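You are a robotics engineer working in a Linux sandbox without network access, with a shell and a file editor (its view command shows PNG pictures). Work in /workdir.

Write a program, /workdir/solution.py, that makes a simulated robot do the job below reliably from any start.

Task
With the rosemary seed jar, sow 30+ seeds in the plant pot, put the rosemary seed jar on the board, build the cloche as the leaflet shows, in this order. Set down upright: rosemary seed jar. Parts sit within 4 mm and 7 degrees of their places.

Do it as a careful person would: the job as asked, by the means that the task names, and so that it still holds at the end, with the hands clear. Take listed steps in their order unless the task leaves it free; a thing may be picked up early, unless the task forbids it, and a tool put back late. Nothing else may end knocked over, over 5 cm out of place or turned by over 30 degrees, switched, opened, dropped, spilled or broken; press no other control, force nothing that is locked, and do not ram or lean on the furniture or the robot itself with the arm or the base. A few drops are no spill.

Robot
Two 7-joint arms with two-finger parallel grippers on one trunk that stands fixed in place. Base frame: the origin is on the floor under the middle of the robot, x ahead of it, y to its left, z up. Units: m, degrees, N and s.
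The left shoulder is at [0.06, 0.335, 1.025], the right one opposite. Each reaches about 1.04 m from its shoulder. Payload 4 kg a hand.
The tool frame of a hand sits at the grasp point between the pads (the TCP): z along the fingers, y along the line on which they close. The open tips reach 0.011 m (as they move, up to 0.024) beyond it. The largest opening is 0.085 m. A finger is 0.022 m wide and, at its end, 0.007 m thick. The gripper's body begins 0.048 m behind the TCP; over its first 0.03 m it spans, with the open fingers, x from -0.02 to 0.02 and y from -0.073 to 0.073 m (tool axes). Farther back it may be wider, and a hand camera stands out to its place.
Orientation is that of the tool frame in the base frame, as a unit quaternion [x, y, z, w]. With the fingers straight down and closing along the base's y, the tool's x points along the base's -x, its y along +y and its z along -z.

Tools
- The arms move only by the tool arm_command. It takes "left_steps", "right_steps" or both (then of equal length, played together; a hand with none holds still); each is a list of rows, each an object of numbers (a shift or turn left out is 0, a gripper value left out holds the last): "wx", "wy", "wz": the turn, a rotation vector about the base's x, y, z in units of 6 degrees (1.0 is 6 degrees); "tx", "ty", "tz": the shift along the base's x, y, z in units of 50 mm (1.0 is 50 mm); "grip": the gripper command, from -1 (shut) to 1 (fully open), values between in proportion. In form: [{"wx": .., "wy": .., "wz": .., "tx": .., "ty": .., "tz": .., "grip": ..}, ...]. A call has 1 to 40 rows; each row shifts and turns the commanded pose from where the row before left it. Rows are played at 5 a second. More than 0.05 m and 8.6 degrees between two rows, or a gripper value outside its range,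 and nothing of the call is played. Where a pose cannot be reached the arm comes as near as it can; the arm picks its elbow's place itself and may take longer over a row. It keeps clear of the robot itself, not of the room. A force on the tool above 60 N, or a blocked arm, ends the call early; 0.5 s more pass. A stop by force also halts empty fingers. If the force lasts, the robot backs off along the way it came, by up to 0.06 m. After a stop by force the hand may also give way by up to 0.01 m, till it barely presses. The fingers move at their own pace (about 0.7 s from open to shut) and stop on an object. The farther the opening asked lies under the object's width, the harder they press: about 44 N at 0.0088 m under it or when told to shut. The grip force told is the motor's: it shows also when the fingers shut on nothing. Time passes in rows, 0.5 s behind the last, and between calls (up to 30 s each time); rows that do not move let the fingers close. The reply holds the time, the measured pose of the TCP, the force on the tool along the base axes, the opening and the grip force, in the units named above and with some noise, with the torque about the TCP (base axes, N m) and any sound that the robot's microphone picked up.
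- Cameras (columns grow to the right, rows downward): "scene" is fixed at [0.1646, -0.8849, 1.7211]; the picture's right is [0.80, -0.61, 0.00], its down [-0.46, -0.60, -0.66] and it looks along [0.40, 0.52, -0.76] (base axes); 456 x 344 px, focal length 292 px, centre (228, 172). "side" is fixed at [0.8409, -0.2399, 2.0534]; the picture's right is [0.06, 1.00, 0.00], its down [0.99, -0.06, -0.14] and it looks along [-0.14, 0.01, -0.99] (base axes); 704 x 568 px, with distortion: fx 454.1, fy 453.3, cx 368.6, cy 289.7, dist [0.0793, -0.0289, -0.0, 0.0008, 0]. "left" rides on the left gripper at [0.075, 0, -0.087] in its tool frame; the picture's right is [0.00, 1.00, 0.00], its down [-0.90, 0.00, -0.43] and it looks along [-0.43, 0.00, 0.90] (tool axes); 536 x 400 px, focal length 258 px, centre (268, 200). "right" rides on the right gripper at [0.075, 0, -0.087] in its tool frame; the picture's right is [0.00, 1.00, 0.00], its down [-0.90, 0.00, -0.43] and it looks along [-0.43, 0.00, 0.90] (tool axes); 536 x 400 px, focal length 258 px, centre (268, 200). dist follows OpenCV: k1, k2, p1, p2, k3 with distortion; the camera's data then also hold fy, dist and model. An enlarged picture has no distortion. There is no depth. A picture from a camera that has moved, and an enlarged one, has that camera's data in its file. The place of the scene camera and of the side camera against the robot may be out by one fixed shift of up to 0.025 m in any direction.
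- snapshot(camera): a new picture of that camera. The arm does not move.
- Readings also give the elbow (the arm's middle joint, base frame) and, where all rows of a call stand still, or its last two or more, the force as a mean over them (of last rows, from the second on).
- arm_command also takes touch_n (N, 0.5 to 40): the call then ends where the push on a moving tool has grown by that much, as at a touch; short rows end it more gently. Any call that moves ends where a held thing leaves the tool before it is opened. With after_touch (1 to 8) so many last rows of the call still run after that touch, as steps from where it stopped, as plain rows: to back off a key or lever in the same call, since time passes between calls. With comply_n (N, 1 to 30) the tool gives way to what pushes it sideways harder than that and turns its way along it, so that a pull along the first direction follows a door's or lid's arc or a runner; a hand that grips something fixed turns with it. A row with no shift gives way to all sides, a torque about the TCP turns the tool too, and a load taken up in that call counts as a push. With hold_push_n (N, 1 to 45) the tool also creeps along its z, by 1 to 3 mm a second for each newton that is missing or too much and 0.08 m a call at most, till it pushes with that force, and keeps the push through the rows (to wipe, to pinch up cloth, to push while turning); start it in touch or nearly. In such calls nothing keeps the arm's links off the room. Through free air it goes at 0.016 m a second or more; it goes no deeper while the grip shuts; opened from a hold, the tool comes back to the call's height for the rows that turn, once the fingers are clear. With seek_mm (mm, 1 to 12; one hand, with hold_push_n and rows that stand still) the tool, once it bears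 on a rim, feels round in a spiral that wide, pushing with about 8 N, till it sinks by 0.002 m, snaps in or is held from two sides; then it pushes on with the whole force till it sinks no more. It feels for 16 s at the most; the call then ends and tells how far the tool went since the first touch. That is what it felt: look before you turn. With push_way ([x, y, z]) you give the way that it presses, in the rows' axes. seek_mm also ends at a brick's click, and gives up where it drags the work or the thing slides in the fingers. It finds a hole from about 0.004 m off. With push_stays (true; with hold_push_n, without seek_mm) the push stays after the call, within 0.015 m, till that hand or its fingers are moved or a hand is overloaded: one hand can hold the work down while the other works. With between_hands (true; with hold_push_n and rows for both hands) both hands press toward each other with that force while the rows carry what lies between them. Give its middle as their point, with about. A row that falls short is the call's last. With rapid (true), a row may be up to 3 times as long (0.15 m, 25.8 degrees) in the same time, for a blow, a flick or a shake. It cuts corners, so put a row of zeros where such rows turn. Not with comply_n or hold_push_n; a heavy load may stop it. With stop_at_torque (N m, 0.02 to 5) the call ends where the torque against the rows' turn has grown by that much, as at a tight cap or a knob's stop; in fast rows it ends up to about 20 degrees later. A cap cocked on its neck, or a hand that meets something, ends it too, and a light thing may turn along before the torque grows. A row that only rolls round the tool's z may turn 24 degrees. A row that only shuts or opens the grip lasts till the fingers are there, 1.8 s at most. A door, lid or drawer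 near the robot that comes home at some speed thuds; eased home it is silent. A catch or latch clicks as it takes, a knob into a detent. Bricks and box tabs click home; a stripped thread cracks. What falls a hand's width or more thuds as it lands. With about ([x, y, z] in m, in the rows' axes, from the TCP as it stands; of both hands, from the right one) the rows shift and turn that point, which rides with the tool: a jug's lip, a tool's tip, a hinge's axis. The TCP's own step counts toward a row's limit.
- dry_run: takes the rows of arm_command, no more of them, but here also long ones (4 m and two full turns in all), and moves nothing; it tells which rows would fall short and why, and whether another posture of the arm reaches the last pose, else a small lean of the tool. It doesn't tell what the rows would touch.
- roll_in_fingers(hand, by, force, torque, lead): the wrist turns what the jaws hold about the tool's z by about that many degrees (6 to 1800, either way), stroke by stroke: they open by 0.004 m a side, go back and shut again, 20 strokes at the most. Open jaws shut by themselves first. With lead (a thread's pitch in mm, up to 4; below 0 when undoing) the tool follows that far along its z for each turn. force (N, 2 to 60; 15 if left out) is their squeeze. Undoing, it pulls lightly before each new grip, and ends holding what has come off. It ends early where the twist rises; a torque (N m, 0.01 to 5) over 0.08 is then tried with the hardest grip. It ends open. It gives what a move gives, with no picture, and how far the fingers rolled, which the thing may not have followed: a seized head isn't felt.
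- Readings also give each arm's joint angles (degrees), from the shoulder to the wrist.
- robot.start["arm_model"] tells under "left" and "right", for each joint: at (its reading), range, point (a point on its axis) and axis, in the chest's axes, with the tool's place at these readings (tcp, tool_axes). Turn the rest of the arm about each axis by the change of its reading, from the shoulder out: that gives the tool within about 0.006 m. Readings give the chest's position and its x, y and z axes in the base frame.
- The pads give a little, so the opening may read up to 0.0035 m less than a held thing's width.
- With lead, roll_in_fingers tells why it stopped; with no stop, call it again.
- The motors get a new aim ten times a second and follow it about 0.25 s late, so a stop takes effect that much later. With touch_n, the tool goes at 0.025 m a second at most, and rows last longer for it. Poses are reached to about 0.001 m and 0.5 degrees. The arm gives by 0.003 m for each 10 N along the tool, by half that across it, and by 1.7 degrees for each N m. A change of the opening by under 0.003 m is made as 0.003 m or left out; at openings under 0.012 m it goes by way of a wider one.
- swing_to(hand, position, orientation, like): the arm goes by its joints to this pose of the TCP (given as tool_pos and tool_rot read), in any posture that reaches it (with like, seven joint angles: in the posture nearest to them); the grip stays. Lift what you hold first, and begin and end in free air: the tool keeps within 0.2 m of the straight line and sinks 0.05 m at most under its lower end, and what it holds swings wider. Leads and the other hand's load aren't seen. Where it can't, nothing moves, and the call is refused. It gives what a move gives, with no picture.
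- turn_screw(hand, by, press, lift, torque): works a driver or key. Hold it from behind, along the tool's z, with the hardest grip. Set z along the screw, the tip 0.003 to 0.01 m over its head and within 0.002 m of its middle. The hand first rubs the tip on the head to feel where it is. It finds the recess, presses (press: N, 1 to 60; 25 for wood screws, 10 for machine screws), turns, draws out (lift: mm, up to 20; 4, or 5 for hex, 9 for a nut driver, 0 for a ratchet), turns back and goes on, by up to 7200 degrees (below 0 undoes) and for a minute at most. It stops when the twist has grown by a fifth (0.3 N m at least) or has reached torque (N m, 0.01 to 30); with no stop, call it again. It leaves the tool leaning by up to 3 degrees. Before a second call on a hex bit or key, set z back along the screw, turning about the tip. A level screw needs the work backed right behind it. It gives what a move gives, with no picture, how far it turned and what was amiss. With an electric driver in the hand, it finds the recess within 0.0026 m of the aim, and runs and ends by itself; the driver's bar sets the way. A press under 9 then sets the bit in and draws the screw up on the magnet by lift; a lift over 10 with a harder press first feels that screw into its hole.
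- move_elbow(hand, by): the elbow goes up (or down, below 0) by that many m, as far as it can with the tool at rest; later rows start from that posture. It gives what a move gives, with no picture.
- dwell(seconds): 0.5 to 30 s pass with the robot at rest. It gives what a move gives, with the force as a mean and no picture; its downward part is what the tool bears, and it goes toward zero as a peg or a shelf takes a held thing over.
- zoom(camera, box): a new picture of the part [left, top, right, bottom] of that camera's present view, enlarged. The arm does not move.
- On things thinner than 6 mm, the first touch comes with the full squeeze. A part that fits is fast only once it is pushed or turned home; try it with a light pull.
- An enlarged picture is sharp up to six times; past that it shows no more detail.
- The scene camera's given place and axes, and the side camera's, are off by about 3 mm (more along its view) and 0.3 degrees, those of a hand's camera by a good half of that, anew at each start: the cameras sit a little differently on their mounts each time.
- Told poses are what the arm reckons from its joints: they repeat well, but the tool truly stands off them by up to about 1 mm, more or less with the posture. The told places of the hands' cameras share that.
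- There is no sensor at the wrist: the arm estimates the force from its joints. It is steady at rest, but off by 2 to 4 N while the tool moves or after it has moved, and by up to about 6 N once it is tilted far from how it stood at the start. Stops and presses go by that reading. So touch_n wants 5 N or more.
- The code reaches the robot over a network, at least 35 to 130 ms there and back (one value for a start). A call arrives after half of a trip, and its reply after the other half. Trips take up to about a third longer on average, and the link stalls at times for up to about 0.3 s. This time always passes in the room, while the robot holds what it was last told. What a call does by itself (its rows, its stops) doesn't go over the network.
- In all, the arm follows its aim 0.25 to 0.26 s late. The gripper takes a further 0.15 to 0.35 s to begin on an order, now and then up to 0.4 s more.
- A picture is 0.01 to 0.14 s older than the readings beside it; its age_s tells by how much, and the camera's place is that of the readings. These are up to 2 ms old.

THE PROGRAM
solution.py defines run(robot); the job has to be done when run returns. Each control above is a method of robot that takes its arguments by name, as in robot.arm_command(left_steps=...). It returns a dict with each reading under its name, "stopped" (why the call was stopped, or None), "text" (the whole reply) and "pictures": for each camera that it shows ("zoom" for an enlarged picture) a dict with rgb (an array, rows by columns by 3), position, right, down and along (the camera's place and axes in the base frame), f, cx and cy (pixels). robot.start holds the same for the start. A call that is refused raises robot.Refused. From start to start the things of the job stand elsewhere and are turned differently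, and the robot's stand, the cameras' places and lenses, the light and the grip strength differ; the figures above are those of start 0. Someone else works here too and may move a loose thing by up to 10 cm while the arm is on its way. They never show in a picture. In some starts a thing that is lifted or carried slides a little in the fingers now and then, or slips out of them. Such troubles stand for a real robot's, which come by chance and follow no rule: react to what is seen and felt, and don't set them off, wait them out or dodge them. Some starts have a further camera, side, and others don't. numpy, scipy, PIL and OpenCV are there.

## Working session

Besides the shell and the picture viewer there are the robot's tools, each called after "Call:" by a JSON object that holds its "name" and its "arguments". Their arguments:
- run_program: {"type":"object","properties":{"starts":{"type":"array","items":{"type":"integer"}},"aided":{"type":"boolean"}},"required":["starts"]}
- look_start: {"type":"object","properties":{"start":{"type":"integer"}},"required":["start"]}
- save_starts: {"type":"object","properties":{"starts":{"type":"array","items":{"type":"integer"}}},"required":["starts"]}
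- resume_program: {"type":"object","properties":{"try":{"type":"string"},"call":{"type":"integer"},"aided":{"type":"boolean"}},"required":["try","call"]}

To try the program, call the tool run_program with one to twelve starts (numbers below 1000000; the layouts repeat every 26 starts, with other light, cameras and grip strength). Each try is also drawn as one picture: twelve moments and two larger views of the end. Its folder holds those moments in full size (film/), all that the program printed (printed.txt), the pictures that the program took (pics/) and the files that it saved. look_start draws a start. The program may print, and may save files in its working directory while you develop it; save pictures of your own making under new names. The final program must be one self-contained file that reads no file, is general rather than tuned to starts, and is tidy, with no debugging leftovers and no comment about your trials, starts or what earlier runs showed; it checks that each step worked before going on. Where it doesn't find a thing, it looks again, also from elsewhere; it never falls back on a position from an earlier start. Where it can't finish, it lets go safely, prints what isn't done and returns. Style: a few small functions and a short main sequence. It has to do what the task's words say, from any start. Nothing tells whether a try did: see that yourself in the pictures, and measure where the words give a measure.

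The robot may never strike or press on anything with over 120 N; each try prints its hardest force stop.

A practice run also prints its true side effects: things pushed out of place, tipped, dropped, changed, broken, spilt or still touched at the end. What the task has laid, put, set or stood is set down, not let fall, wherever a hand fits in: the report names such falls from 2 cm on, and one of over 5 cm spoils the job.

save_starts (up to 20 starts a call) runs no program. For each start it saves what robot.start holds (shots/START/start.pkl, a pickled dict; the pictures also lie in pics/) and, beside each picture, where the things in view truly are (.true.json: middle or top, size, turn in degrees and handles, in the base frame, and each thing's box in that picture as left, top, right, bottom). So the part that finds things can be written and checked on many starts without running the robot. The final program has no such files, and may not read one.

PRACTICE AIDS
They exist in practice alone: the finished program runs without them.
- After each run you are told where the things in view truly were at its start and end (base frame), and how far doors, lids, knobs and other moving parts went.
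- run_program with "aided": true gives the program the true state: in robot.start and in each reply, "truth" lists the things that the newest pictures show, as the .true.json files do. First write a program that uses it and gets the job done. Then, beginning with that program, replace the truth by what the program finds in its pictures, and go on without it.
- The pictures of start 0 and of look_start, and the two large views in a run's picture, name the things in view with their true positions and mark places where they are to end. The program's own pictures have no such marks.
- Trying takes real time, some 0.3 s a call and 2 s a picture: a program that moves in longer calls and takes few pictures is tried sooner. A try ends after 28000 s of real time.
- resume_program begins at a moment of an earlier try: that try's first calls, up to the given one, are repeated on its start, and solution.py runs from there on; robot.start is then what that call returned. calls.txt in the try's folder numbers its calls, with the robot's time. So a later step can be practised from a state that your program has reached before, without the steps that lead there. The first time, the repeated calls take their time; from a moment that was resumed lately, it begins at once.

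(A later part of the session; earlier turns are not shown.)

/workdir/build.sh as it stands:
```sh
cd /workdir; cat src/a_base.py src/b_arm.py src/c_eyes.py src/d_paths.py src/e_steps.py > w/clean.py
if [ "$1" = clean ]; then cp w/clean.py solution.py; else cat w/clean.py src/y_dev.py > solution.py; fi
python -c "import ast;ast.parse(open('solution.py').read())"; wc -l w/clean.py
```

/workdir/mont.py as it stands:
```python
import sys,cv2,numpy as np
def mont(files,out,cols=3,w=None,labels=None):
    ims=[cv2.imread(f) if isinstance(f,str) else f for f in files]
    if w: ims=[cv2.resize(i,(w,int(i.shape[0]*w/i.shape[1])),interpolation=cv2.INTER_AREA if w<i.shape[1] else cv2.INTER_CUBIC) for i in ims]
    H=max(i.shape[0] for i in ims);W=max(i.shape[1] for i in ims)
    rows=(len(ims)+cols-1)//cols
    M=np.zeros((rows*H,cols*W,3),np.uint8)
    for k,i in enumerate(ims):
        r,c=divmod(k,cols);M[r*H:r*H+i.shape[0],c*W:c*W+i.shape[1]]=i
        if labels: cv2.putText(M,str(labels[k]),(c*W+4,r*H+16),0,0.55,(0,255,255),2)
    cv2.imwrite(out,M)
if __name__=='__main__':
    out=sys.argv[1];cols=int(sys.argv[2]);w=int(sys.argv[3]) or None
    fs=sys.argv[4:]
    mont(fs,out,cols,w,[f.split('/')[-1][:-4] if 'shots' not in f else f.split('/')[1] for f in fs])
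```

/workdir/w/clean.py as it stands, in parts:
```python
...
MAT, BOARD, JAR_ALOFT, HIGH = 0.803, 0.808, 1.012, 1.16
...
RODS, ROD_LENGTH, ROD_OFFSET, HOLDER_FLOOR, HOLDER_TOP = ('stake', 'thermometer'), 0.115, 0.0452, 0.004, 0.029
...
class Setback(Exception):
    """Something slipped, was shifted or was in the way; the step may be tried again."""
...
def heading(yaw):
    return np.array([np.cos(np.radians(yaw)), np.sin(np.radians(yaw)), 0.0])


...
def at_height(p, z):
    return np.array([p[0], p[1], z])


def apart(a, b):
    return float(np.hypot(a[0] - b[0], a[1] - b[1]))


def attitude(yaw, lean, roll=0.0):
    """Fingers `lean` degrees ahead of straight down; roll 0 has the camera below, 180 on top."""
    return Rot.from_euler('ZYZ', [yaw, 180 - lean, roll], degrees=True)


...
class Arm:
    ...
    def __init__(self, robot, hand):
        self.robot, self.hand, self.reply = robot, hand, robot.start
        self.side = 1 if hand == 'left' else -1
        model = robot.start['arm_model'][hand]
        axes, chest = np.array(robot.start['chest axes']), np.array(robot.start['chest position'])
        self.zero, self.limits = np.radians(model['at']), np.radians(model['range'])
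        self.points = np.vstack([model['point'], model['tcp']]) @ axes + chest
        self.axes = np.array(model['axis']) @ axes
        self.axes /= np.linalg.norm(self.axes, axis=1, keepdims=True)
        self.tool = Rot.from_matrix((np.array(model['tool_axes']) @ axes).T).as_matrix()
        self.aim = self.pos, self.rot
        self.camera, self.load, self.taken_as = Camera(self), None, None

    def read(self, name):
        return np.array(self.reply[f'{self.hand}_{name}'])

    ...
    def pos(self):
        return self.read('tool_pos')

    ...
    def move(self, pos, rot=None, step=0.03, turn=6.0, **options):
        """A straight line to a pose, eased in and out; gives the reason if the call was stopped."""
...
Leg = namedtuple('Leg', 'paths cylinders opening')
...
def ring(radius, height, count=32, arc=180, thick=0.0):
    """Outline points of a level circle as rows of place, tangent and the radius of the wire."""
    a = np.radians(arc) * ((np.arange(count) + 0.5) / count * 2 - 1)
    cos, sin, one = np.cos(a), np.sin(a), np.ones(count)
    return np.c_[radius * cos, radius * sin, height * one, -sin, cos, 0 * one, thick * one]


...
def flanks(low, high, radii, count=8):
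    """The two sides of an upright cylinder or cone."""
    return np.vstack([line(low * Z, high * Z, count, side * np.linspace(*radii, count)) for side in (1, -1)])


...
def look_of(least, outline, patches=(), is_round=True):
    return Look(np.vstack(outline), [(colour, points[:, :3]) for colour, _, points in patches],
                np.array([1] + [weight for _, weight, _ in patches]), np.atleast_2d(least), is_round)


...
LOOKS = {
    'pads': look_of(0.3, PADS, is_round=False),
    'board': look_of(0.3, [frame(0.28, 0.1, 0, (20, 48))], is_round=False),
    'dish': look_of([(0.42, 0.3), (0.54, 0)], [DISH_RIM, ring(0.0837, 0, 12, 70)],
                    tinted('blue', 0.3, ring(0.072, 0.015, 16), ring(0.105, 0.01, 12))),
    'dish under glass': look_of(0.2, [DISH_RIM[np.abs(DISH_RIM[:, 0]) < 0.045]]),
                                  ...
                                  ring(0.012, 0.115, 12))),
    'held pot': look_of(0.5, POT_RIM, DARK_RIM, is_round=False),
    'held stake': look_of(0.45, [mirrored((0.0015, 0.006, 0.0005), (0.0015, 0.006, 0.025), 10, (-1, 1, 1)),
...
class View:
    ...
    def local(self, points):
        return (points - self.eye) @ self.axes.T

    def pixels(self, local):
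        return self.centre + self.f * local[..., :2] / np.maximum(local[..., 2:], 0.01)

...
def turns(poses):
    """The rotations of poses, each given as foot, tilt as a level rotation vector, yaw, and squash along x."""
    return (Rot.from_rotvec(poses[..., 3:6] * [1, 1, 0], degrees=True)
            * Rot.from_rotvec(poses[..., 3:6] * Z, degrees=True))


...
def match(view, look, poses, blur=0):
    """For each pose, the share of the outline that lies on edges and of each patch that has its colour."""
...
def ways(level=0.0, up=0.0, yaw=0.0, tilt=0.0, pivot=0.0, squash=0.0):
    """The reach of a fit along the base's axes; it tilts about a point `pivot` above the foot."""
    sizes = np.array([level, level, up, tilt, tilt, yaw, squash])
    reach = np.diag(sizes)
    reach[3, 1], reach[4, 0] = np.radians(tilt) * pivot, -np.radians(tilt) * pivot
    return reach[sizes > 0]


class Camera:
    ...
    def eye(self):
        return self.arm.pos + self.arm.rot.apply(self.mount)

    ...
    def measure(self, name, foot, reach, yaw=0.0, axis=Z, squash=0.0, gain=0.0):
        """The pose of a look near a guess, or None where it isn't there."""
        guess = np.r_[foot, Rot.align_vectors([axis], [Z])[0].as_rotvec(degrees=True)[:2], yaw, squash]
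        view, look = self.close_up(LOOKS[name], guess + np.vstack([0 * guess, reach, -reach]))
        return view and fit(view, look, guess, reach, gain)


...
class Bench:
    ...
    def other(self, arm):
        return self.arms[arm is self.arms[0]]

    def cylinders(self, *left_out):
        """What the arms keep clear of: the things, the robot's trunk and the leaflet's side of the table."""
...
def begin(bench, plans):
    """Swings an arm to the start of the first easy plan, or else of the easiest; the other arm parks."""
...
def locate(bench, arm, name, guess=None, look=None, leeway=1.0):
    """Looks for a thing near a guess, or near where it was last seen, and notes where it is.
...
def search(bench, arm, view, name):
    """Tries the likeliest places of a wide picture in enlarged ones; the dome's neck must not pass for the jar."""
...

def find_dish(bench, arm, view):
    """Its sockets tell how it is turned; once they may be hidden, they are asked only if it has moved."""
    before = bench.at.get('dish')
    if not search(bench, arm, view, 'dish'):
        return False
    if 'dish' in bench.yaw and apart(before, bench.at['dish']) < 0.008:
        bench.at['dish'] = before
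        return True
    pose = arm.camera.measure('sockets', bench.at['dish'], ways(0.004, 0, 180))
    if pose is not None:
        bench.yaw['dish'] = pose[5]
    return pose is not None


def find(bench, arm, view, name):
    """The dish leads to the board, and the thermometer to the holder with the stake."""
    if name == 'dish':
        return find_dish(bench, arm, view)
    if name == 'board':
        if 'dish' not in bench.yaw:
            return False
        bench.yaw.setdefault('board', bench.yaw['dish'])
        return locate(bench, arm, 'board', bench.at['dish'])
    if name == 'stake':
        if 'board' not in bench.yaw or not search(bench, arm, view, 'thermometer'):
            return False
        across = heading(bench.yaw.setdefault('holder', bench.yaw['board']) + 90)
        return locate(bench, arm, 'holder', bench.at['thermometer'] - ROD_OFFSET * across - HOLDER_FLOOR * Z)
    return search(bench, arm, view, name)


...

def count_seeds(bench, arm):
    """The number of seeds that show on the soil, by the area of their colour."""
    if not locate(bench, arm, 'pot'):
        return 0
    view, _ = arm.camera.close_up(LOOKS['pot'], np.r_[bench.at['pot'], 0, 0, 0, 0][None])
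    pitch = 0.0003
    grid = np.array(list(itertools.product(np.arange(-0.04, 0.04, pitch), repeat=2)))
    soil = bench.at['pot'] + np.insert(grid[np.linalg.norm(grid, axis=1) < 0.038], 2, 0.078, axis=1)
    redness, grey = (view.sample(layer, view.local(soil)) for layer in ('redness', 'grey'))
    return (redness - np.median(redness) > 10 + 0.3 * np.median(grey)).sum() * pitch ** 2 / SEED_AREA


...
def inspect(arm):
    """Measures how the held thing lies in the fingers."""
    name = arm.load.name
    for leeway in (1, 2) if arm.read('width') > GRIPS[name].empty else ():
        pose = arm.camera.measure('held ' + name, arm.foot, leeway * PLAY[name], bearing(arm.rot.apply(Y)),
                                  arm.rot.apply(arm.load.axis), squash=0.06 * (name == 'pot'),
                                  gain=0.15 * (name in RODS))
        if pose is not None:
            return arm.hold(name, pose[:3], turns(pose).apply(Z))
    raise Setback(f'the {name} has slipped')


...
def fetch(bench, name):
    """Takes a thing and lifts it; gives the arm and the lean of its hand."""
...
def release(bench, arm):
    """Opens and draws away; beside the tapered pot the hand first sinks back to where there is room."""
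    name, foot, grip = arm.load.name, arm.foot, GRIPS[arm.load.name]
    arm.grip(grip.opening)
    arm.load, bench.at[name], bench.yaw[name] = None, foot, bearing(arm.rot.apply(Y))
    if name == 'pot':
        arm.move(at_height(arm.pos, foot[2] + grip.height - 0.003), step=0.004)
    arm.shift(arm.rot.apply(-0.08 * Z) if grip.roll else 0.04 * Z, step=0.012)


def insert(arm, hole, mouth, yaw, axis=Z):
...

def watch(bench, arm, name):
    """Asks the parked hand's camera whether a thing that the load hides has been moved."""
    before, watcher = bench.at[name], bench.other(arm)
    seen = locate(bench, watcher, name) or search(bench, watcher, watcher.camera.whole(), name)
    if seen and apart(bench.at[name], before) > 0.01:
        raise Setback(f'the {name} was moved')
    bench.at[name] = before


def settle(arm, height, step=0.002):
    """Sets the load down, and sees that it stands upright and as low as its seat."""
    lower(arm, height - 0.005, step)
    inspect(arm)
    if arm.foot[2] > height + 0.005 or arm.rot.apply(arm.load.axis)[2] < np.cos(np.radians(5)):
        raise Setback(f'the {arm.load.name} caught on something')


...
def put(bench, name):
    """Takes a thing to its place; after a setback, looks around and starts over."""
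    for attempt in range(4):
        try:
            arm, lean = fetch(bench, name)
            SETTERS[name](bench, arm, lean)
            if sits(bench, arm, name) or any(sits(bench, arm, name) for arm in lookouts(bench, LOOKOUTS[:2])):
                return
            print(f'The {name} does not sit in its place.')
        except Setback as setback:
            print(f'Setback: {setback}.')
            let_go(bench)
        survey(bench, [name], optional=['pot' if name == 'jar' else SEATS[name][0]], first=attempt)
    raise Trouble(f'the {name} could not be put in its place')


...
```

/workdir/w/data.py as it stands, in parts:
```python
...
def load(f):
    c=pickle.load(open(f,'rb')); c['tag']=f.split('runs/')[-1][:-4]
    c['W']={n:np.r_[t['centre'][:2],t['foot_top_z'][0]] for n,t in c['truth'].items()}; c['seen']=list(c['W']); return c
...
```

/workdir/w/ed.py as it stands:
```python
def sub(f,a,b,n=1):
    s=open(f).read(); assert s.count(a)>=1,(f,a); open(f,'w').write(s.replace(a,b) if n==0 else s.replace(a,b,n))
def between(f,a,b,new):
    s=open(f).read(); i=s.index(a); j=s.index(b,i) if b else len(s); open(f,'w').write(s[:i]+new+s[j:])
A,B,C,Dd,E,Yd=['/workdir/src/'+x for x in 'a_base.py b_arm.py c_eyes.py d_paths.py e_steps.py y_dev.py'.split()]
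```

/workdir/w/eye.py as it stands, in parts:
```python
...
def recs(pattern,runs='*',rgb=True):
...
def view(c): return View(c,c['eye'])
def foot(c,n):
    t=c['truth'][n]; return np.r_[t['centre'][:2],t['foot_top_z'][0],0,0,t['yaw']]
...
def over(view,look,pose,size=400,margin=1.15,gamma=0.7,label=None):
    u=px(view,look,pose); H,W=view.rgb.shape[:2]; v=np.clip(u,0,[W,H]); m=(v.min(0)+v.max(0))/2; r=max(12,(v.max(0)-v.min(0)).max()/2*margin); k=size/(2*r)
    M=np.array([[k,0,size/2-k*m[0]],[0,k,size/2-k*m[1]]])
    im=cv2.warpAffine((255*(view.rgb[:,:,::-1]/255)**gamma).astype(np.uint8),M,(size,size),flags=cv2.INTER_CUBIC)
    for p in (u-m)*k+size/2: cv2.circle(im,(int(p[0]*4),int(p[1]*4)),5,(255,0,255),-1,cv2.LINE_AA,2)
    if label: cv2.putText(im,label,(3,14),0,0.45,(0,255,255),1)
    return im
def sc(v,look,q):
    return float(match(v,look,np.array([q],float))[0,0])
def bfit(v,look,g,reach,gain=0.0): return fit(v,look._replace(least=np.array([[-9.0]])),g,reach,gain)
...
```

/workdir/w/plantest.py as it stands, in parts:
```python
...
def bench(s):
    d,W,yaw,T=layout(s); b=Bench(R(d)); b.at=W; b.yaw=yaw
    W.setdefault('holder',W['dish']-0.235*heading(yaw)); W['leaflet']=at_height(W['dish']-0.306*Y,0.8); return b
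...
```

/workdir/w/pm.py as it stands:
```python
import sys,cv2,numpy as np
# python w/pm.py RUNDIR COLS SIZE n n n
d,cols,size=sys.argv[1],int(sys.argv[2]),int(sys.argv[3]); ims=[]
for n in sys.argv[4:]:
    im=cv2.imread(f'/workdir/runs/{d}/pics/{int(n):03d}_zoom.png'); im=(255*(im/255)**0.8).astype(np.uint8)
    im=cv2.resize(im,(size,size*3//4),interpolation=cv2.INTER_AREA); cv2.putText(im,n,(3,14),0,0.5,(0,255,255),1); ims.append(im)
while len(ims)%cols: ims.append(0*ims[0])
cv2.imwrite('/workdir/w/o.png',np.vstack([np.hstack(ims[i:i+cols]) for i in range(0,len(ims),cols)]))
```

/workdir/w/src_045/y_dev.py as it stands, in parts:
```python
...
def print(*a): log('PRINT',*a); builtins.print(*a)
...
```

```bash
cd /workdir; sh build.sh clean; cat w/eye.py; python - <<'E'
import glob,pickle,numpy as np
from scipy.spatial.transform import Rotation as Rot
rows=[]
for f in sorted(glob.glob('/workdir/runs/0[2-4]*_start*/*held-pot.pkl')):
    c=pickle.load(open(f,'rb')); t=c['truth'].get('pot')
    if not t: continue
    R=Rot.from_quat(c['quat']); slide=c['tcp'][2]-t['centre'][2]   # + = pot has slid down
    z=R.apply([0,0,1]); z[2]=0; z/=np.linalg.norm(z)
    rows.append((f.split('/')[-2:],slide,c['err'][:2]@z[:2],c['err'][2],t['tilt'],np.hypot(*c['pose'][3:5]),c['pose'][6],c['outline'],c['ok']))
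s=np.array([r[1] for r in rows]); print(len(rows),np.percentile(s,[5,25,50,75,95])*1000)
for r in rows:
    if r[1]>np.median(s)+0.005 and int(r[0][0][:3])>=27: print(r[0][0][:12],r[0][1][:3],'slide %.0f along %.1f z %.1f tilt %s est %.1f sq %.2f o %.2f'%(1000*r[1],1000*r[2],1000*r[3],r[4],r[5],r[6],r[7]),r[8])
E
```

```text
1153 w/clean.py
import sys,time,glob,pickle; sys.path[:0]=['/workdir/w','/workdir']
exec(open('/workdir/w/clean.py').read())
from mont import mont
np.set_printoptions(linewidth=200,suppress=True,precision=2)
def recs(pattern,runs='*',rgb=True):
    out=[]
    for f in sorted(glob.glob(f'/workdir/runs/{runs}/[0-9][0-9][0-9]_{pattern}.pkl')):
        c=pickle.load(open(f,'rb'))
        if 'eye' not in c: continue
        c['tag']=f.split('runs/')[-1][:-4].replace('start','s')
        if rgb: c['rgb']=cv2.imread(f[:-4]+'.png')[:,:,::-1]
        out.append(c)
    return out
def view(c): return View(c,c['eye'])
def foot(c,n):
    t=c['truth'][n]; return np.r_[t['centre'][:2],t['foot_top_z'][0],0,0,t['yaw']]
def px(view,look,pose): return view.pixels(outline_at(view,look,*placing(view,look,np.array([np.r_[pose,0][:7]],float)))[0])[0]
def over(view,look,pose,size=400,margin=1.15,gamma=0.7,label=None):
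    u=px(view,look,pose); H,W=view.rgb.shape[:2]; v=np.clip(u,0,[W,H]); m=(v.min(0)+v.max(0))/2; r=max(12,(v.max(0)-v.min(0)).max()/2*margin); k=size/(2*r)
    M=np.array([[k,0,size/2-k*m[0]],[0,k,size/2-k*m[1]]])
    im=cv2.warpAffine((255*(view.rgb[:,:,::-1]/255)**gamma).astype(np.uint8),M,(size,size),flags=cv2.INTER_CUBIC)
    for p in (u-m)*k+size/2: cv2.circle(im,(int(p[0]*4),int(p[1]*4)),5,(255,0,255),-1,cv2.LINE_AA,2)
    if label: cv2.putText(im,label,(3,14),0,0.45,(0,255,255),1)
    return im
def sc(v,look,q):
    return float(match(v,look,np.array([q],float))[0,0])
def bfit(v,look,g,reach,gain=0.0): return fit(v,look._replace(least=np.array([[-9.0]])),g,reach,gain)
def tune(make,p0,items,reach,rounds=3,span=0.0015):
    p=np.array(p0,float)
    for r in range(rounds):
        if reach is not None:
            for it in items: it[1]=bfit(it[0],make(*p),it[2] if len(it)>2 else it[1],reach)
        for k in range(len(p)):
            ds=np.linspace(-span,span,31)
            s=[np.mean([sc(it[0],make(*(p+d*np.eye(len(p))[k])),it[1]) for it in items]) for d in ds]
            p[k]+=ds[np.argmax(s)]
        print((p*1000).round(2),round(max(s),3))
    return pTraceback (most recent call last):
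  File "<stdin>", line 9, in <module>
IndexError: index 6 is out of bounds for axis 0 with size 6
```

```bash
cd /workdir; cat > w/t30.py <<'E'
exec(open('/workdir/w/eye.py').read())
rows=[]
for c in recs('held-pot','0[2-4]*',False):
    t=c['truth'].get('pot')
    if not t or len(c['pose'])<7: continue
    R=Rot.from_quat(c['quat']); slide=c['tcp'][2]-t['centre'][2]
    z=R.apply([0,0,1]); z[2]=0; z/=np.linalg.norm(z)
    rows.append((c['tag'],slide,c['err'][:2]@z[:2],c['pose'][2]+0.0425-t['centre'][2],t['tilt'],np.hypot(*c['pose'][3:5]),c['pose'][6],c['outline'],c['ok']))
s=np.array([r[1] for r in rows]); print(len(rows),np.percentile(s,[5,25,50,75,95])*1000)
n=[r for r in rows if abs(r[1]-np.median(s))<0.003]
print('normal along',np.percentile([r[2] for r in n],[2,25,50,75,98])*1000,'z',np.percentile([r[3] for r in n],[2,25,50,75,98])*1000)
for r in rows:
    if r[1]>np.median(s)+0.004: print(r[0][:12],'slide %.0f along %.1f z %.1f tilt %s est %.1f sq %.2f o %.2f'%(1000*r[1],1000*r[2],1000*r[3],r[4],r[5],r[6],r[7]),r[8])
E
python w/t30.py
```

```text
385 [-5.2  -1.9   3.2   4.6   8.94]
normal along [-0.3   0.67  1.19  1.73  3.1 ] z [-1.92 -0.64 -0.18  0.18  0.9 ]
026_s63/017_ slide 13 along -6.7 z 9.8 tilt 3 est 6.1 sq 0.07 o 0.32 False
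026_s63/018_ slide 13 along -2.2 z 1.8 tilt 3 est 6.3 sq 0.07 o 0.35 False
026_s63/041_ slide 8 along 3.4 z 0.1 tilt 6 est 7.4 sq 0.07 o 0.36 False
026_s63/042_ slide 8 along 4.2 z -2.6 tilt 7 est 4.1 sq 0.07 o 0.72 True
026_s63/049_ slide 7 along 3.5 z -3.5 tilt 4 est 0.6 sq 0.07 o 0.72 True
027_s70/042_ slide 13 along -8.5 z 9.7 tilt 3 est 8.3 sq 0.06 o 0.33 False
027_s70/043_ slide 13 along -1.8 z 1.6 tilt 3 est 4.1 sq 0.06 o 0.43 False
030_s69/039_ slide 7 along 5.0 z -2.2 tilt 0 est 1.7 sq 0.06 o 0.65 True
030_s71/037_ slide 9 along 2.8 z -0.1 tilt 5 est 4.5 sq 0.06 o 0.77 True
030_s71/038_ slide 9 along 2.4 z 0.6 tilt 1 est 0.1 sq 0.06 o 0.75 True
030_s71/039_ slide 8 along 1.7 z -0.1 tilt 0 est 0.7 sq 0.06 o 0.73 True
035_s79/030_ slide 20 along -4.4 z 6.2 tilt 11 est 11.4 sq 0.06 o 0.23 False
035_s79/031_ slide 20 along 4.5 z -1.2 tilt 10 est 8.4 sq 0.06 o 0.77 True
035_s79/032_ slide 20 along 3.2 z -0.7 tilt 2 est 0.5 sq 0.06 o 0.76 True
035_s79/039_ slide 20 along 3.4 z -1.2 tilt 1 est 0.4 sq 0.06 o 0.77 True
035_s79/040_ slide 19 along 4.1 z -1.6 tilt 0 est 1.9 sq 0.06 o 0.78 True
036_s68/016_ slide 8 along 2.1 z -1.4 tilt 1 est 2.0 sq 0.06 o 0.73 True
036_s68/017_ slide 11 along 3.2 z -2.7 tilt 6 est 3.6 sq 0.06 o 0.78 True
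036_s68/018_ slide 11 along 1.5 z -2.7 tilt 3 est 3.5 sq 0.06 o 0.67 True
036_s68/019_ slide 12 along 3.2 z -2.5 tilt 6 est 4.9 sq 0.06 o 0.66 True
036_s68/020_ slide 11 along 3.2 z -2.8 tilt 1 est 1.8 sq 0.06 o 0.79 True
036_s69/017_ slide 9 along 3.4 z -1.8 tilt 6 est 3.6 sq 0.06 o 0.77 True
036_s69/018_ slide 9 along 4.1 z -1.4 tilt 3 est 0.2 sq 0.06 o 0.71 True
036_s69/019_ slide 10 along 3.6 z -1.3 tilt 4 est 1.8 sq 0.06 o 0.71 True
036_s69/020_ slide 8 along 3.4 z -2.3 tilt 2 est 0.4 sq 0.06 o 0.76 True
036_s71/018_ slide 7 along 3.2 z -1.1 tilt 2 est 4.6 sq 0.06 o 0.72 True
036_s71/019_ slide 7 along 4.5 z -1.3 tilt 2 est 5.1 sq 0.06 o 0.70 True
036_s71/020_ slide 8 along 4.1 z -2.0 tilt 3 est 0.8 sq 0.06 o 0.72 True
038_s74/017_ slide 28 along 15.9 z 21.3 tilt 20 est 6.4 sq 0.06 o 0.12 False
038_s74/018_ slide 28 along 3.6 z 4.6 tilt 20 est 18.8 sq 0.06 o 0.44 False
038_s75/018_ slide 81 along -139.8 z 85.5 tilt 76 est 7.7 sq 0.06 o 0.12 False
038_s75/019_ slide 81 along -161.4 z 56.1 tilt 76 est 16.9 sq 0.06 o 0.26 False
045_s98/032_ slide 8 along 2.0 z -0.8 tilt 1 est 0.9 sq 0.06 o 0.74 True
045_s98/039_ slide 8 along 2.1 z -0.5 tilt 2 est 0.3 sq 0.06 o 0.76 True
```

```bash
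cd /workdir; cat > w/t31.py <<'E'
exec(open('/workdir/w/eye.py').read())
from scipy.optimize import differential_evolution
out=[]
cs=[c for c in recs('held-pot','0[3-4]*',False) if c['truth'].get('pot') and len(c['pose'])==7 and c['truth']['pot']['tilt']<=1 and c['ok']]
sl=np.array([c['tcp'][2]-c['truth']['pot']['centre'][2] for c in cs]); o=np.argsort(sl)
pick=list(o[:-12:max(1,len(o)//16)])+list(o[-12:])
for i in pick:
    c=cs[i]; c['rgb']=cv2.imread('/workdir/runs/'+c['tag'].replace('_s','_start',1)+'.png')[:,:,::-1]; v=view(c); t=c['truth']['pot']
    base=np.r_[t['centre'][:2],t['centre'][2]-0.0425,0,0,c['pose'][5],0]
    def f(p):
        look=LOOKS['held pot']; o=look.outline.copy(); o[:,1]*=1+p[1]
        look=look._replace(outline=o,patches=[(k,q*[1,1+p[1],1]) for k,q in look.patches])
        q=base+np.r_[p[2:5],0,0,0,p[0]]
        return -float(match(v,look,q[None])[0]@look.weights)
    r=differential_evolution(f,[(0,0.16),(-0.04,0.1),(-.0015,.0015),(-.0015,.0015),(-.0008,.0008)],seed=0,popsize=14,maxiter=40,tol=1e-4,polish=False)
    print(c['tag'][:11],'slide %.1f'%(1000*sl[i]),'sq %.3f long %.3f'%tuple(r.x[:2]),(1000*r.x[2:]).round(1),'%.2f vs %.2f'%(-r.fun,c['score']))
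E
python w/t31.py
```

```text
045_s99/040 slide -2.5 sq 0.054 long -0.002 [-0.2  0.6  0.7] 1.31 vs 1.31
034_s78/040 slide 1.3 sq 0.049 long 0.014 [ 0.6  0.6 -0.7] 1.34 vs 1.34
033_s69/056 slide 2.0 sq 0.068 long 0.003 [ 0.8 -0.2 -0.5] 1.15 vs 1.18
047_s111/03 slide 2.4 sq 0.073 long -0.012 [-0.5 -0.4  0.1] 1.29 vs 1.29
035_s85/034 slide 2.9 sq 0.064 long 0.007 [ 0.8  1.2 -0.7] 1.28 vs 1.27
030_s69/016 slide 3.2 sq 0.083 long 0.001 [ 0.4 -0.9 -0. ] 1.31 vs 1.31
045_s101/03 slide 3.5 sq 0.068 long 0.000 [ 0.1 -0.7  0.3] 1.12 vs 1.15
035_s92/033 slide 3.8 sq 0.073 long -0.007 [-0.3  0.3  0.7] 1.25 vs 1.31
045_s94/039 slide 3.9 sq 0.072 long -0.007 [-0.9  0.7  0.3] 1.20 vs 1.22
045_s102/03 slide 4.1 sq 0.070 long 0.003 [ 0.8 -0.   0.3] 1.28 vs 1.29
034_s80/034 slide 4.3 sq 0.070 long -0.009 [ 1.3 -0.4  0.6] 1.32 vs 1.32
035_s85/033 slide 4.4 sq 0.075 long -0.012 [0.5 1.5 0.8] 1.12 vs 1.23
045_s91/038 slide 4.6 sq 0.073 long -0.012 [0.3 0.3 0.7] 1.18 vs 1.18
030_s40/016 slide 4.8 sq 0.050 long 0.028 [ 1.1 -0.8 -0.5] 1.31 vs 1.30
045_s97/030 slide 4.9 sq 0.060 long 0.019 [ 1.3 -0.9  0.4] 1.10 vs 1.12
030_s71/027 slide 5.5 sq 0.073 long -0.019 [ 0.7 -1.5  0.8] 1.19 vs 1.21
045_s98/031 slide 6.3 sq 0.067 long 0.013 [0.6 0.2 0.2] 1.32 vs 1.33
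030_s69/017 slide 6.5 sq 0.094 long -0.015 [ 0.9 -0.9  0.5] 1.12 vs 1.11
030_s69/041 slide 6.5 sq 0.068 long 0.017 [ 1.4 -1.2  0.2] 1.05 vs 1.07
030_s55/037 slide 6.5 sq 0.059 long 0.097 [-0.8 -1.5  0.6] 0.75 vs 1.11
030_s69/039 slide 7.2 sq 0.096 long 0.000 [ 1.  -1.   0.6] 1.03 vs 1.07
036_s68/016 slide 7.5 sq 0.077 long -0.000 [ 0.9 -1.2 -0.4] 1.10 vs 1.16
045_s98/032 slide 7.7 sq 0.065 long -0.005 [ 1.4 -0.6 -0.3] 1.25 vs 1.28
030_s71/039 slide 7.8 sq 0.073 long -0.000 [ 0.3 -1.4  0.6] 1.21 vs 1.19
030_s71/038 slide 9.0 sq 0.063 long -0.010 [ 1.5 -1.5  0.8] 1.21 vs 1.26
036_s68/020 slide 11.3 sq 0.103 long -0.016 [-0.2  0.3  0.1] 1.07 vs 1.20
035_s79/040 slide 18.8 sq 0.085 long 0.018 [ 1.2 -0.   0.3] 1.26 vs 1.24
035_s79/039 slide 19.9 sq 0.088 long -0.027 [ 1.4 -0.4  0.7] 1.24 vs 1.24
```

```bash
cd /workdir; python w/pm.py 046_start111 4 380 129 134 135 155 185 190 240 241; python - <<'E'
exec(open('/workdir/w/eye.py').read())
e=[]
for c in recs('dish','0[2-4]*',False):
    if c['ok'] and c['err'] is not None and int(c['tag'].split('/')[1][:3])<5: e.append(c['err'][:2])
e=np.array(e)*1000; print(len(e),e.mean(0),e.std(0),np.percentile(np.linalg.norm(e,axis=1),[50,90,99]))
w=[c for c in recs('dish','0[2-4]*',False) if c['ctx'] in('watch','search') and c['load'] is None and c['err'] is not None and np.linalg.norm(c['eye'][:2]-[0.32,0.56*np.sign(c['eye'][1])])<0.15]
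print(len(w))
for c in w:
    d=np.linalg.norm(c['err'][:2])*1000
    if c['ok'] and d>6: print(c['tag'],c['ctx'],c['shares'][:2],(c['err']*1000).round(1))
f=[c for c in w if c['ctx']=='watch']; print('first looks',len(f),'ok',sum(c['ok'] for c in f))
E
```

```text
126 [0.25 0.37] [1.6  1.82] [1.78 3.37 6.77]
367Traceback (most recent call last):
  File "<stdin>", line 10, in <module>
KeyError: 'shares'
```

View /workdir/w/o.png

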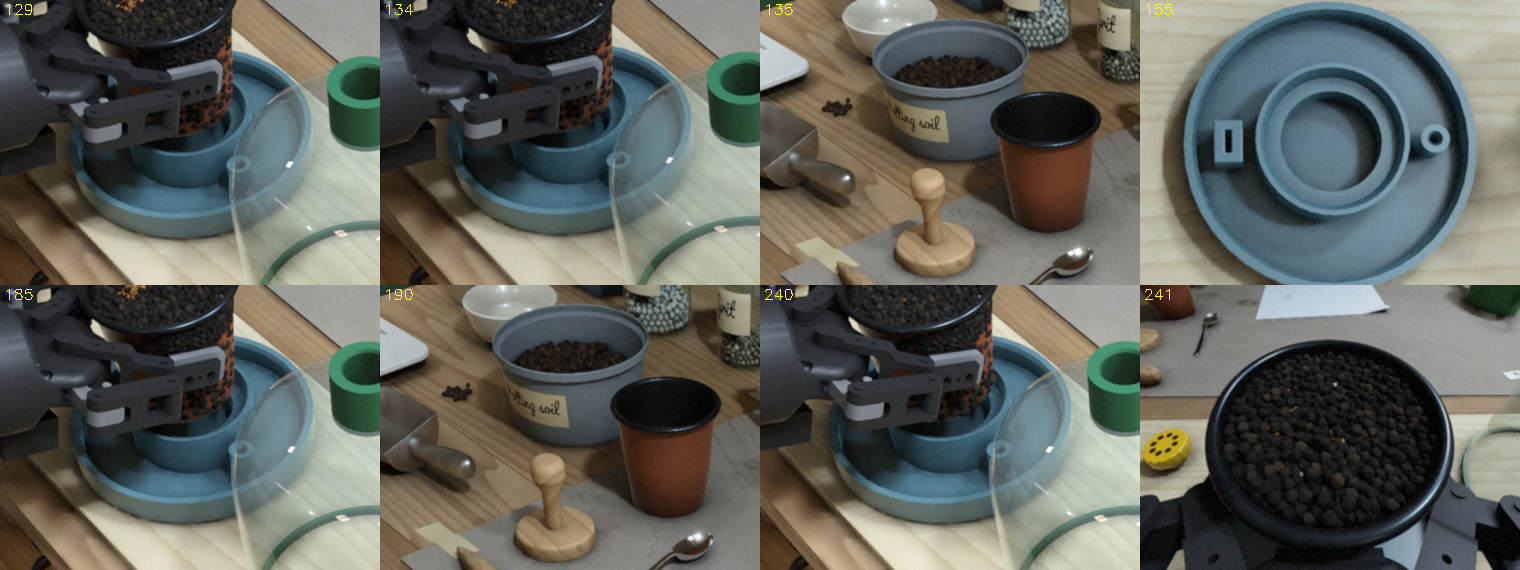

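```bash
cd /workdir; cat > w/t32.py <<'E'
exec(open('/workdir/w/eye.py').read())
from multiprocessing import Pool
cs=[c for c in recs('held-pot','0[3-4]*',False) if c['truth'].get('pot') and len(c['pose'])==7 and c['ok']]
sl=np.array([c['tcp'][2]-c['truth']['pot']['centre'][2] for c in cs])
pick=[i for i in range(len(cs)) if sl[i]>0.0065 or i%3==0]
def job(i):
    c=cs[i]; c['rgb']=cv2.imread('/workdir/runs/'+c['tag'].replace('_s','_start',1)+'.png')[:,:,::-1]; v=view(c); t=c['truth']['pot']
    z=Rot.from_quat(c['quat']).apply(Z); z[2]=0; z/=np.linalg.norm(z); out=[]
    for sq,free in((0.06,0),(0.07,0),(0.075,0.03),(None,0)):
        g=c['guess'].copy(); g[6]=sq if sq else np.clip(0.06+2.5*(c['tcp'][2]-c['pose'][2]-0.0425),0.055,0.09)
        reach=np.vstack([c['reach'],[0,0,0,0,0,0,free]]) if free else c['reach']
        p=bfit(v,LOOKS['held pot'],g,reach); e=p[:3]+0.0425*turns(p).apply(Z)-t['centre']
        out.append([1000*e@z,1000*e@np.cross(Z,z),1000*e[2],np.hypot(*p[3:5])-t['tilt'],p[6]*100])
    return out
with Pool(2) as P: R=np.array(P.map(job,pick))
s=sl[pick]
for nm,m in(('normal',s<=0.0065),('slid',s>0.0065)):
    print(nm,m.sum())
    for k,o in enumerate(('0.06','0.07','free','slide')): print(' ',o,'mean',R[m,k].mean(0),'sd',R[m,k].std(0),'max|along|',np.abs(R[m,k,0]).max().round(1))
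E
time python w/t32.py
cat > w/t33.py <<'E'
exec(open('/workdir/w/eye.py').read())
from multiprocessing import Pool
cs=[c for c in recs('whole','0[2-4]*',False) if c['truth'].get('dish') and np.linalg.norm(c['eye'][:2]-[0.32,0.56*np.sign(c['eye'][1])])<0.15]
def job(i):
    c=cs[i]; c['rgb']=cv2.imread('/workdir/runs/'+c['tag'].replace('_s','_start',1)+'.png')[:,:,::-1]
    c['position']=c['eye']; v=view(c); f=foot(c,'dish'); out=[]; r=np.random.default_rng(i)
    for off in (0,0.05,0.1):
        g=np.r_[f[:3]+off*heading(r.uniform(0,360)),0,0,0,0]; t=time.time()
        p=bfit(v,LOOKS['dish'],g,ways(0.11)); out+=[1000*apart(p,f),*match(v,LOOKS['dish'],p[None])[0][:2]]
    return out+[time.time()-t]
with Pool(2) as P: R=np.array(P.map(job,range(len(cs))))
print(len(R),'err max',R[:,[0,3,6]].max(0),'outline',np.percentile(R[:,1],[0,10,50]),'time',R[:,-1].mean())
for c,r in zip(cs,R):
    if r[[0,3,6]].max()>7: print(c['tag'],r)
E
time python w/t33.py
```

```text
normal 73
  0.06 mean [ 1.09 -0.01 -0.22  0.2   6.  ] sd [0.96 0.5  0.67 0.86 0.  ] max|along| 4.4
  0.07 mean [ 0.43 -0.01  0.45  0.2   7.  ] sd [0.94 0.51 0.65 0.62 0.  ] max|along| 3.6
  free mean [-0.32 -0.02  1.22  0.79  8.17] sd [1.19 0.51 1.13 0.91 1.38] max|along| 3.1
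  slide mean [ 0.46 -0.01  0.43  0.17  6.96] sd [0.82 0.51 0.54 0.54 0.44] max|along| 3.3
slid 25
  0.06 mean [ 2.97 -0.46 -1.35 -0.33  6.  ] sd [1.03 0.44 1.08 1.62 0.  ] max|along| 5.0
  0.07 mean [ 2.4  -0.48 -0.64 -0.43  7.  ] sd [0.97 0.42 1.04 1.25 0.  ] max|along| 4.2
  free mean [ 1.71 -0.45 -0.05  0.07  7.86] sd [1.44 0.46 1.45 1.04 1.11] max|along| 4.5
  slide mean [ 1.26 -0.5   0.43 -0.03  8.47] sd [0.82 0.43 0.79 0.67 0.46] max|along| 2.9
67 err max [ 37.18  37.18 210.22] outline [0.21 0.24 0.3 ] time 0.6841124029301885
020_s36/033_whole [7.08 0.28 0.38 7.08 0.28 0.38 7.08 0.28 0.38 0.7 ]
021_s45/033_whole [34.64  0.28  0.3  34.64  0.28  0.3  34.64  0.28  0.3   0.65]
022_s38/033_whole [34.61  0.25  0.14  1.06  0.21  0.23  1.06  0.21  0.23  0.69]
022_s51/033_whole [ 36.87   0.31   0.03   0.7    0.26   0.09 210.22   0.33   0.     0.67]
022_s52/033_whole [31.56  0.29  0.16 31.54  0.29  0.16 31.56  0.29  0.16  0.66]
026_s56/020_whole [33.35  0.21  0.12 33.34  0.21  0.12 33.35  0.21  0.12  0.65]
027_s68/060_whole [8.17 0.25 0.53 8.17 0.25 0.53 7.97 0.25 0.53 0.67]
027_s69/055_whole [29.81  0.29  0.36 29.81  0.29  0.36 29.81  0.29  0.36  0.68]
027_s71/044_whole [37.18  0.29  0.26 37.18  0.29  0.26 37.18  0.29  0.26  0.71]
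027_s71/060_whole [7.45 0.26 0.49 7.45 0.26 0.49 7.45 0.26 0.49 0.75]
034_s78/034_whole [7.11 0.31 0.28 7.11 0.31 0.28 7.11 0.31 0.28 0.75]
045_s99/034_whole [35.45  0.27  0.37 35.45  0.27  0.37 35.45  0.27  0.37  0.71]
real	1m53.919s
user	3m23.546s
sys	0m6.728s

real	1m19.656s
user	2m19.875s
sys	0m6.717s
```

```bash
cd /workdir; grep -h -c "MOVED dish" runs/0[2-4]*/log.txt | sort | uniq -c; grep "MOVED dish" runs/0[2-4]*/log.txt | cut -c6-110; python - <<'E'
exec(open('/workdir/w/eye.py').read())
w=[c for c in recs('dish','0[2-4]*',False) if c['ctx'] in('watch','search') and c['load'] is None and c['err'] is not None and np.linalg.norm(c['eye'][:2]-[0.32,0.56*np.sign(c['eye'][1])])<0.15]
for c in w:
    d=np.linalg.norm(c['err'][:2])*1000
    if c['ok'] and d>6: print(c['tag'],c['ctx'],round(c['outline'],2),(c['err']*1000).round(1))
f=[c for c in w if c['ctx']=='watch']; print('first looks',len(f),'ok',sum(c['ok'] for c in f))
E
```

```text
    135 0
020_s36/035_dish search 0.36 [1.7 6.7 0. ]
first looks 108 ok 41
```

```bash
cd /workdir; python - <<'E'
exec(open('w/ed.py').read())
between(E,'def watch(bench','def settle(','''def watch(bench, arm, name):
    """Asks the parked hand's camera whether a thing that the load hides has been moved."""
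    seen = bench.other(arm).camera.measure(name, bench.at[name], ways(0.11))
    if seen is not None and apart(seen, bench.at[name]) > 0.01:
        raise Setback(f'the {name} was moved')


''')
sub(E,'''    """Measures how the held thing lies in the fingers."""
    name = arm.load.name
''','''    """Measures how the held thing lies in the fingers; the deeper the tapered pot hangs, the more oval it is."""
    name = arm.load.name
    squash = np.interp(arm.pos[2] - arm.foot[2], (0.040, 0.054), (0.058, 0.095)) * (name == 'pot')
''')
sub(E,'''arm.rot.apply(arm.load.axis), squash=0.06 * (name == 'pot'),
                                  gain=0.15 * (name in RODS))''','''arm.rot.apply(arm.load.axis), squash, gain=0.15 * (name in RODS))''')
sub(E,'''        try:
            arm, lean = fetch(bench, name)
''','''        try:
            if name == 'pot':
                sight_dish(bench)
            arm, lean = fetch(bench, name)
''')
import re
for f in (Dd,E):
    s=open(f).read()
    if 'def count_seeds' in s:
        sub(f,'def count_seeds','''def sight_dish(bench):
    """A close look at the dish before the pot hides it."""
    near, rot = bench.at['dish'] + (-0.1, 0, 0.16), attitude(0, 36, 180)
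    arm, path = begin(bench, [[Leg([[(at_height(near, HIGH), rot), (near, rot)]], bench.cylinders(), 0.085)]])
    if arm.move(*path[1]) or not locate(bench, arm, 'dish'):
        raise Setback('the dish is not where it was')


def count_seeds''')
    if 'def find_dish' in s:
        between(f,'def find_dish','def find(','''def find_dish(bench, arm, view):
    """Its sockets confirm it and tell how it is turned; once they may be hidden, they count only if it has moved."""
    before = bench.at.get('dish')
    seen = search(bench, arm, view, 'dish')
    moved = seen and (before is None or apart(before, bench.at['dish']) > 0.008)
    pose = arm.camera.measure('sockets', bench.at['dish'], ways(0.004, 0, 180)) if moved else None
    if pose is not None:
        bench.yaw['dish'] = pose[5]
    elif before is not None:
        bench.at['dish'] = before
    elif seen:
        del bench.at['dish']
    return pose is not None if moved else seen


''')
E
sh build.sh; awk 'length>120' w/clean.py; grep -n "def inspect" -A14 w/clean.py
```

```text
1162 w/clean.py
834:def inspect(arm):
835-    """Measures how the held thing lies in the fingers; the deeper the tapered pot hangs, the more oval it is."""
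836-    name = arm.load.name
837-    squash = np.interp(arm.pos[2] - arm.foot[2], (0.040, 0.054), (0.058, 0.095)) * (name == 'pot')
838-    for leeway in (1, 2) if arm.read('width') > GRIPS[name].empty else ():
839-        pose = arm.camera.measure('held ' + name, arm.foot, leeway * PLAY[name], bearing(arm.rot.apply(Y)),
840-                                  arm.rot.apply(arm.load.axis), squash, gain=0.15 * (name in RODS))
841-        if pose is not None:
842-            return arm.hold(name, pose[:3], turns(pose).apply(Z))
843-    raise Setback(f'the {name} has slipped')
844-
845-
846-def carry(arm, poses, **speed):
847-    """Moves with a load; where the robot stops for a slip, goes on only if the load is still there."""
848-    for pose in poses:
```

```bash
cd /workdir; python - <<'E'
exec(open('w/ed.py').read())
f=[f for f in (Dd,E) if 'def find_dish' in open(f).read()][0]
between(f,'def find_dish','def find(','''def find_dish(bench, arm, view):
    """Its sockets confirm it and tell how it is turned; once they may be hidden, they count only if it has moved."""
    before = bench.at.get('dish')
    if not search(bench, arm, view, 'dish'):
        return False
    seen = bench.at.pop('dish')
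    if before is not None:
        bench.at['dish'] = before
        if apart(before, seen) < 0.008:
            return True
    pose = arm.camera.measure('sockets', seen, ways(0.004, 0, 180))
    if pose is not None:
        bench.at['dish'], bench.yaw['dish'] = seen, pose[5]
    return pose is not None


''')
E
sh build.sh; python - <<'E'
exec(open('/workdir/w/eye.py').read())
ims=[]
for c in recs('whole','047_start107')[1:]:
    t=c['truth'].get('jar'); 
    if not t: print(c['tag'],'no jar'); continue
    v=view(c); u=v.pixels(v.local(np.array(t['centre']))); print(c['tag'],t,u.round())
    M=np.array([[2.5,0,200-2.5*u[0]],[0,2.5,200-2.5*u[1]]]); ims.append(cv2.warpAffine(c['rgb'][:,:,::-1].copy(),M,(400,400),flags=cv2.INTER_CUBIC))
cv2.imwrite('/workdir/w/o.png',np.hstack(ims))
E
```

```text
1163 w/clean.py
047_s107/018_whole {'name': 'rosemary seed jar', 'centre': [0.689, 0.44, 0.82], 'size': [0.04, 0.04, 0.086], 'yaw': -38.0, 'tilt': 90, 'foot_top_z': [0.792, 0.848]} [161. 299.]
047_s107/024_whole {'name': 'rosemary seed jar', 'centre': [0.689, 0.44, 0.82], 'size': [0.04, 0.04, 0.086], 'yaw': -38.0, 'tilt': 90, 'foot_top_z': [0.792, 0.848]} [140. 422.]
047_s107/029_whole {'name': 'rosemary seed jar', 'centre': [0.689, 0.44, 0.82], 'size': [0.04, 0.04, 0.086], 'yaw': -38.0, 'tilt': 90, 'foot_top_z': [0.792, 0.848]} [167. 227.]
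047_s107/034_whole {'name': 'rosemary seed jar', 'centre': [0.689, 0.44, 0.82], 'size': [0.04, 0.04, 0.086], 'yaw': -38.0, 'tilt': 90, 'foot_top_z': [0.792, 0.848]} [345. 337.]
047_s107/039_whole {'name': 'rosemary seed jar', 'centre': [0.689, 0.44, 0.82], 'size': [0.04, 0.04, 0.086], 'yaw': -38.0, 'tilt': 90, 'foot_top_z': [0.792, 0.848]} [-31. 340.]
```

View /workdir/w/o.png

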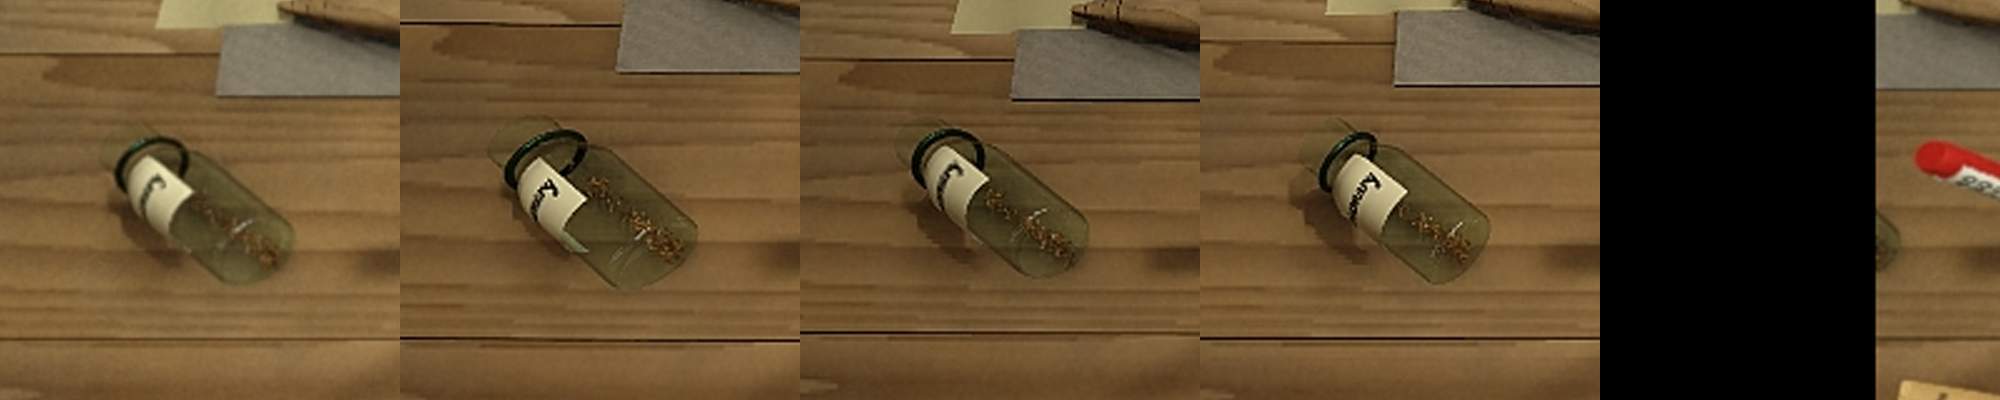

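```bash
cd /workdir; cat > w/t34.py <<'E'
exec(open('/workdir/w/eye.py').read())
def laid(outline):
    turn = Rot.from_rotvec(-90 * Y, degrees=True)
    return np.c_[turn.apply(outline[:, :3]) + (0.048, 0, 0.02), turn.apply(outline[:, 3:6]), outline[:, 6]]
parts={'collar out':ring(0.0152,0.070,24,thick=0.0017),'collar in':ring(0.0152,0.070,16,thick=-0.0017),'flanks':flanks(0.004,0.056,(0.0201,0.0201),12),
 'foot':ring(0.0195,0.001,16),'neck':flanks(0.074,0.085,(0.0135,0.0135),4),'mouth':ring(0.0135,0.086,16),'shoulder':flanks(0.058,0.067,(0.0201,0.0145),4)}
look=look_of(0.4,[laid(np.vstack([parts[k] for k in('collar out','collar in','flanks','foot')]))],is_round=False)
ims=[]
for c in recs('whole','047_start107')[1:5]:
    v=view(c); t=time.time()
    grid=np.array([(x,y,0.803,0,0,a,0) for x in 0.65+np.arange(-0.15,0.15,0.004) for y in 0.39+np.arange(-0.15,0.15,0.004) for a in range(0,360,15)])
    s=np.concatenate([match(v,look,p,2) for p in np.array_split(grid,20)])@look.weights; t=time.time()-t
    for k in range(3):
        b=grid[np.argmax(s)]; p=bfit(v,look,b,ways(0.012,0,12)); print(c['tag'],'%.2f'%s.max(),(p*1000)[:3].round(),p[5].round(),'%.2f'%sc(v,look,p),'t %.1f'%t)
        if k==0:
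            print('   ',{n:round(sc(v,look_of(0,[laid(q)],is_round=False),p),2) for n,q in parts.items()}); ims.append(over(v,look,p,400,1.5))
        s[np.linalg.norm(grid[:,:3]-b[:3],axis=1)<0.03]=-9
cv2.imwrite('/workdir/w/o.png',np.hstack(ims))
E
python w/t34.py; ls shots | tr '\n' ' '
```

```text
047_s107/018_whole 0.39 [540. 282. 803.] 2.0 0.33 t 1.6
    {'collar out': 0.6, 'collar in': 0.39, 'flanks': 0.17, 'foot': 0.09, 'neck': -0.28, 'mouth': 0.3, 'shoulder': -0.18}
047_s107/018_whole 0.39 [571. 269. 803.] 5.0 0.36 t 1.6
047_s107/018_whole 0.38 [526. 328. 803.] -2.0 0.31 t 1.6
047_s107/024_whole 0.45 [605. 470. 803.] 178.0 0.38 t 1.5
    {'collar out': 0.71, 'collar in': 0.71, 'flanks': -0.12, 'foot': 0.31, 'neck': -0.35, 'mouth': 0.39, 'shoulder': -0.17}
047_s107/024_whole 0.43 [605. 330. 803.] 181.0 0.44 t 1.5
047_s107/024_whole 0.42 [605. 437. 803.] 178.0 0.36 t 1.5
047_s107/029_whole 0.34 [670. 463. 803.] 328.0 0.28 t 1.4
    {'collar out': 0.26, 'collar in': 0.29, 'flanks': 0.16, 'foot': 0.48, 'neck': -0.04, 'mouth': 0.12, 'shoulder': -0.01}
047_s107/029_whole 0.33 [564. 265. 803.] 12.0 0.29 t 1.4
047_s107/029_whole 0.33 [504. 491. 803.] 346.0 0.24 t 1.4
047_s107/034_whole 0.49 [500. 280. 803.] 180.0 0.47 t 1.5
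    {'collar out': 0.77, 'collar in': 0.84, 'flanks': -0.03, 'foot': 0.42, 'neck': -0.26, 'mouth': 0.13, 'shoulder': -0.3}
047_s107/034_whole 0.48 [645. 331. 803.] 89.0 0.45 t 1.5
047_s107/034_whole 0.46 [571. 270. 803.] -2.0 0.38 t 1.5
0 1 10 11 12 13 14 15 16 17 18 19 2 20 21 22 23 24 25 3 4 5 6 7 8 9 
```

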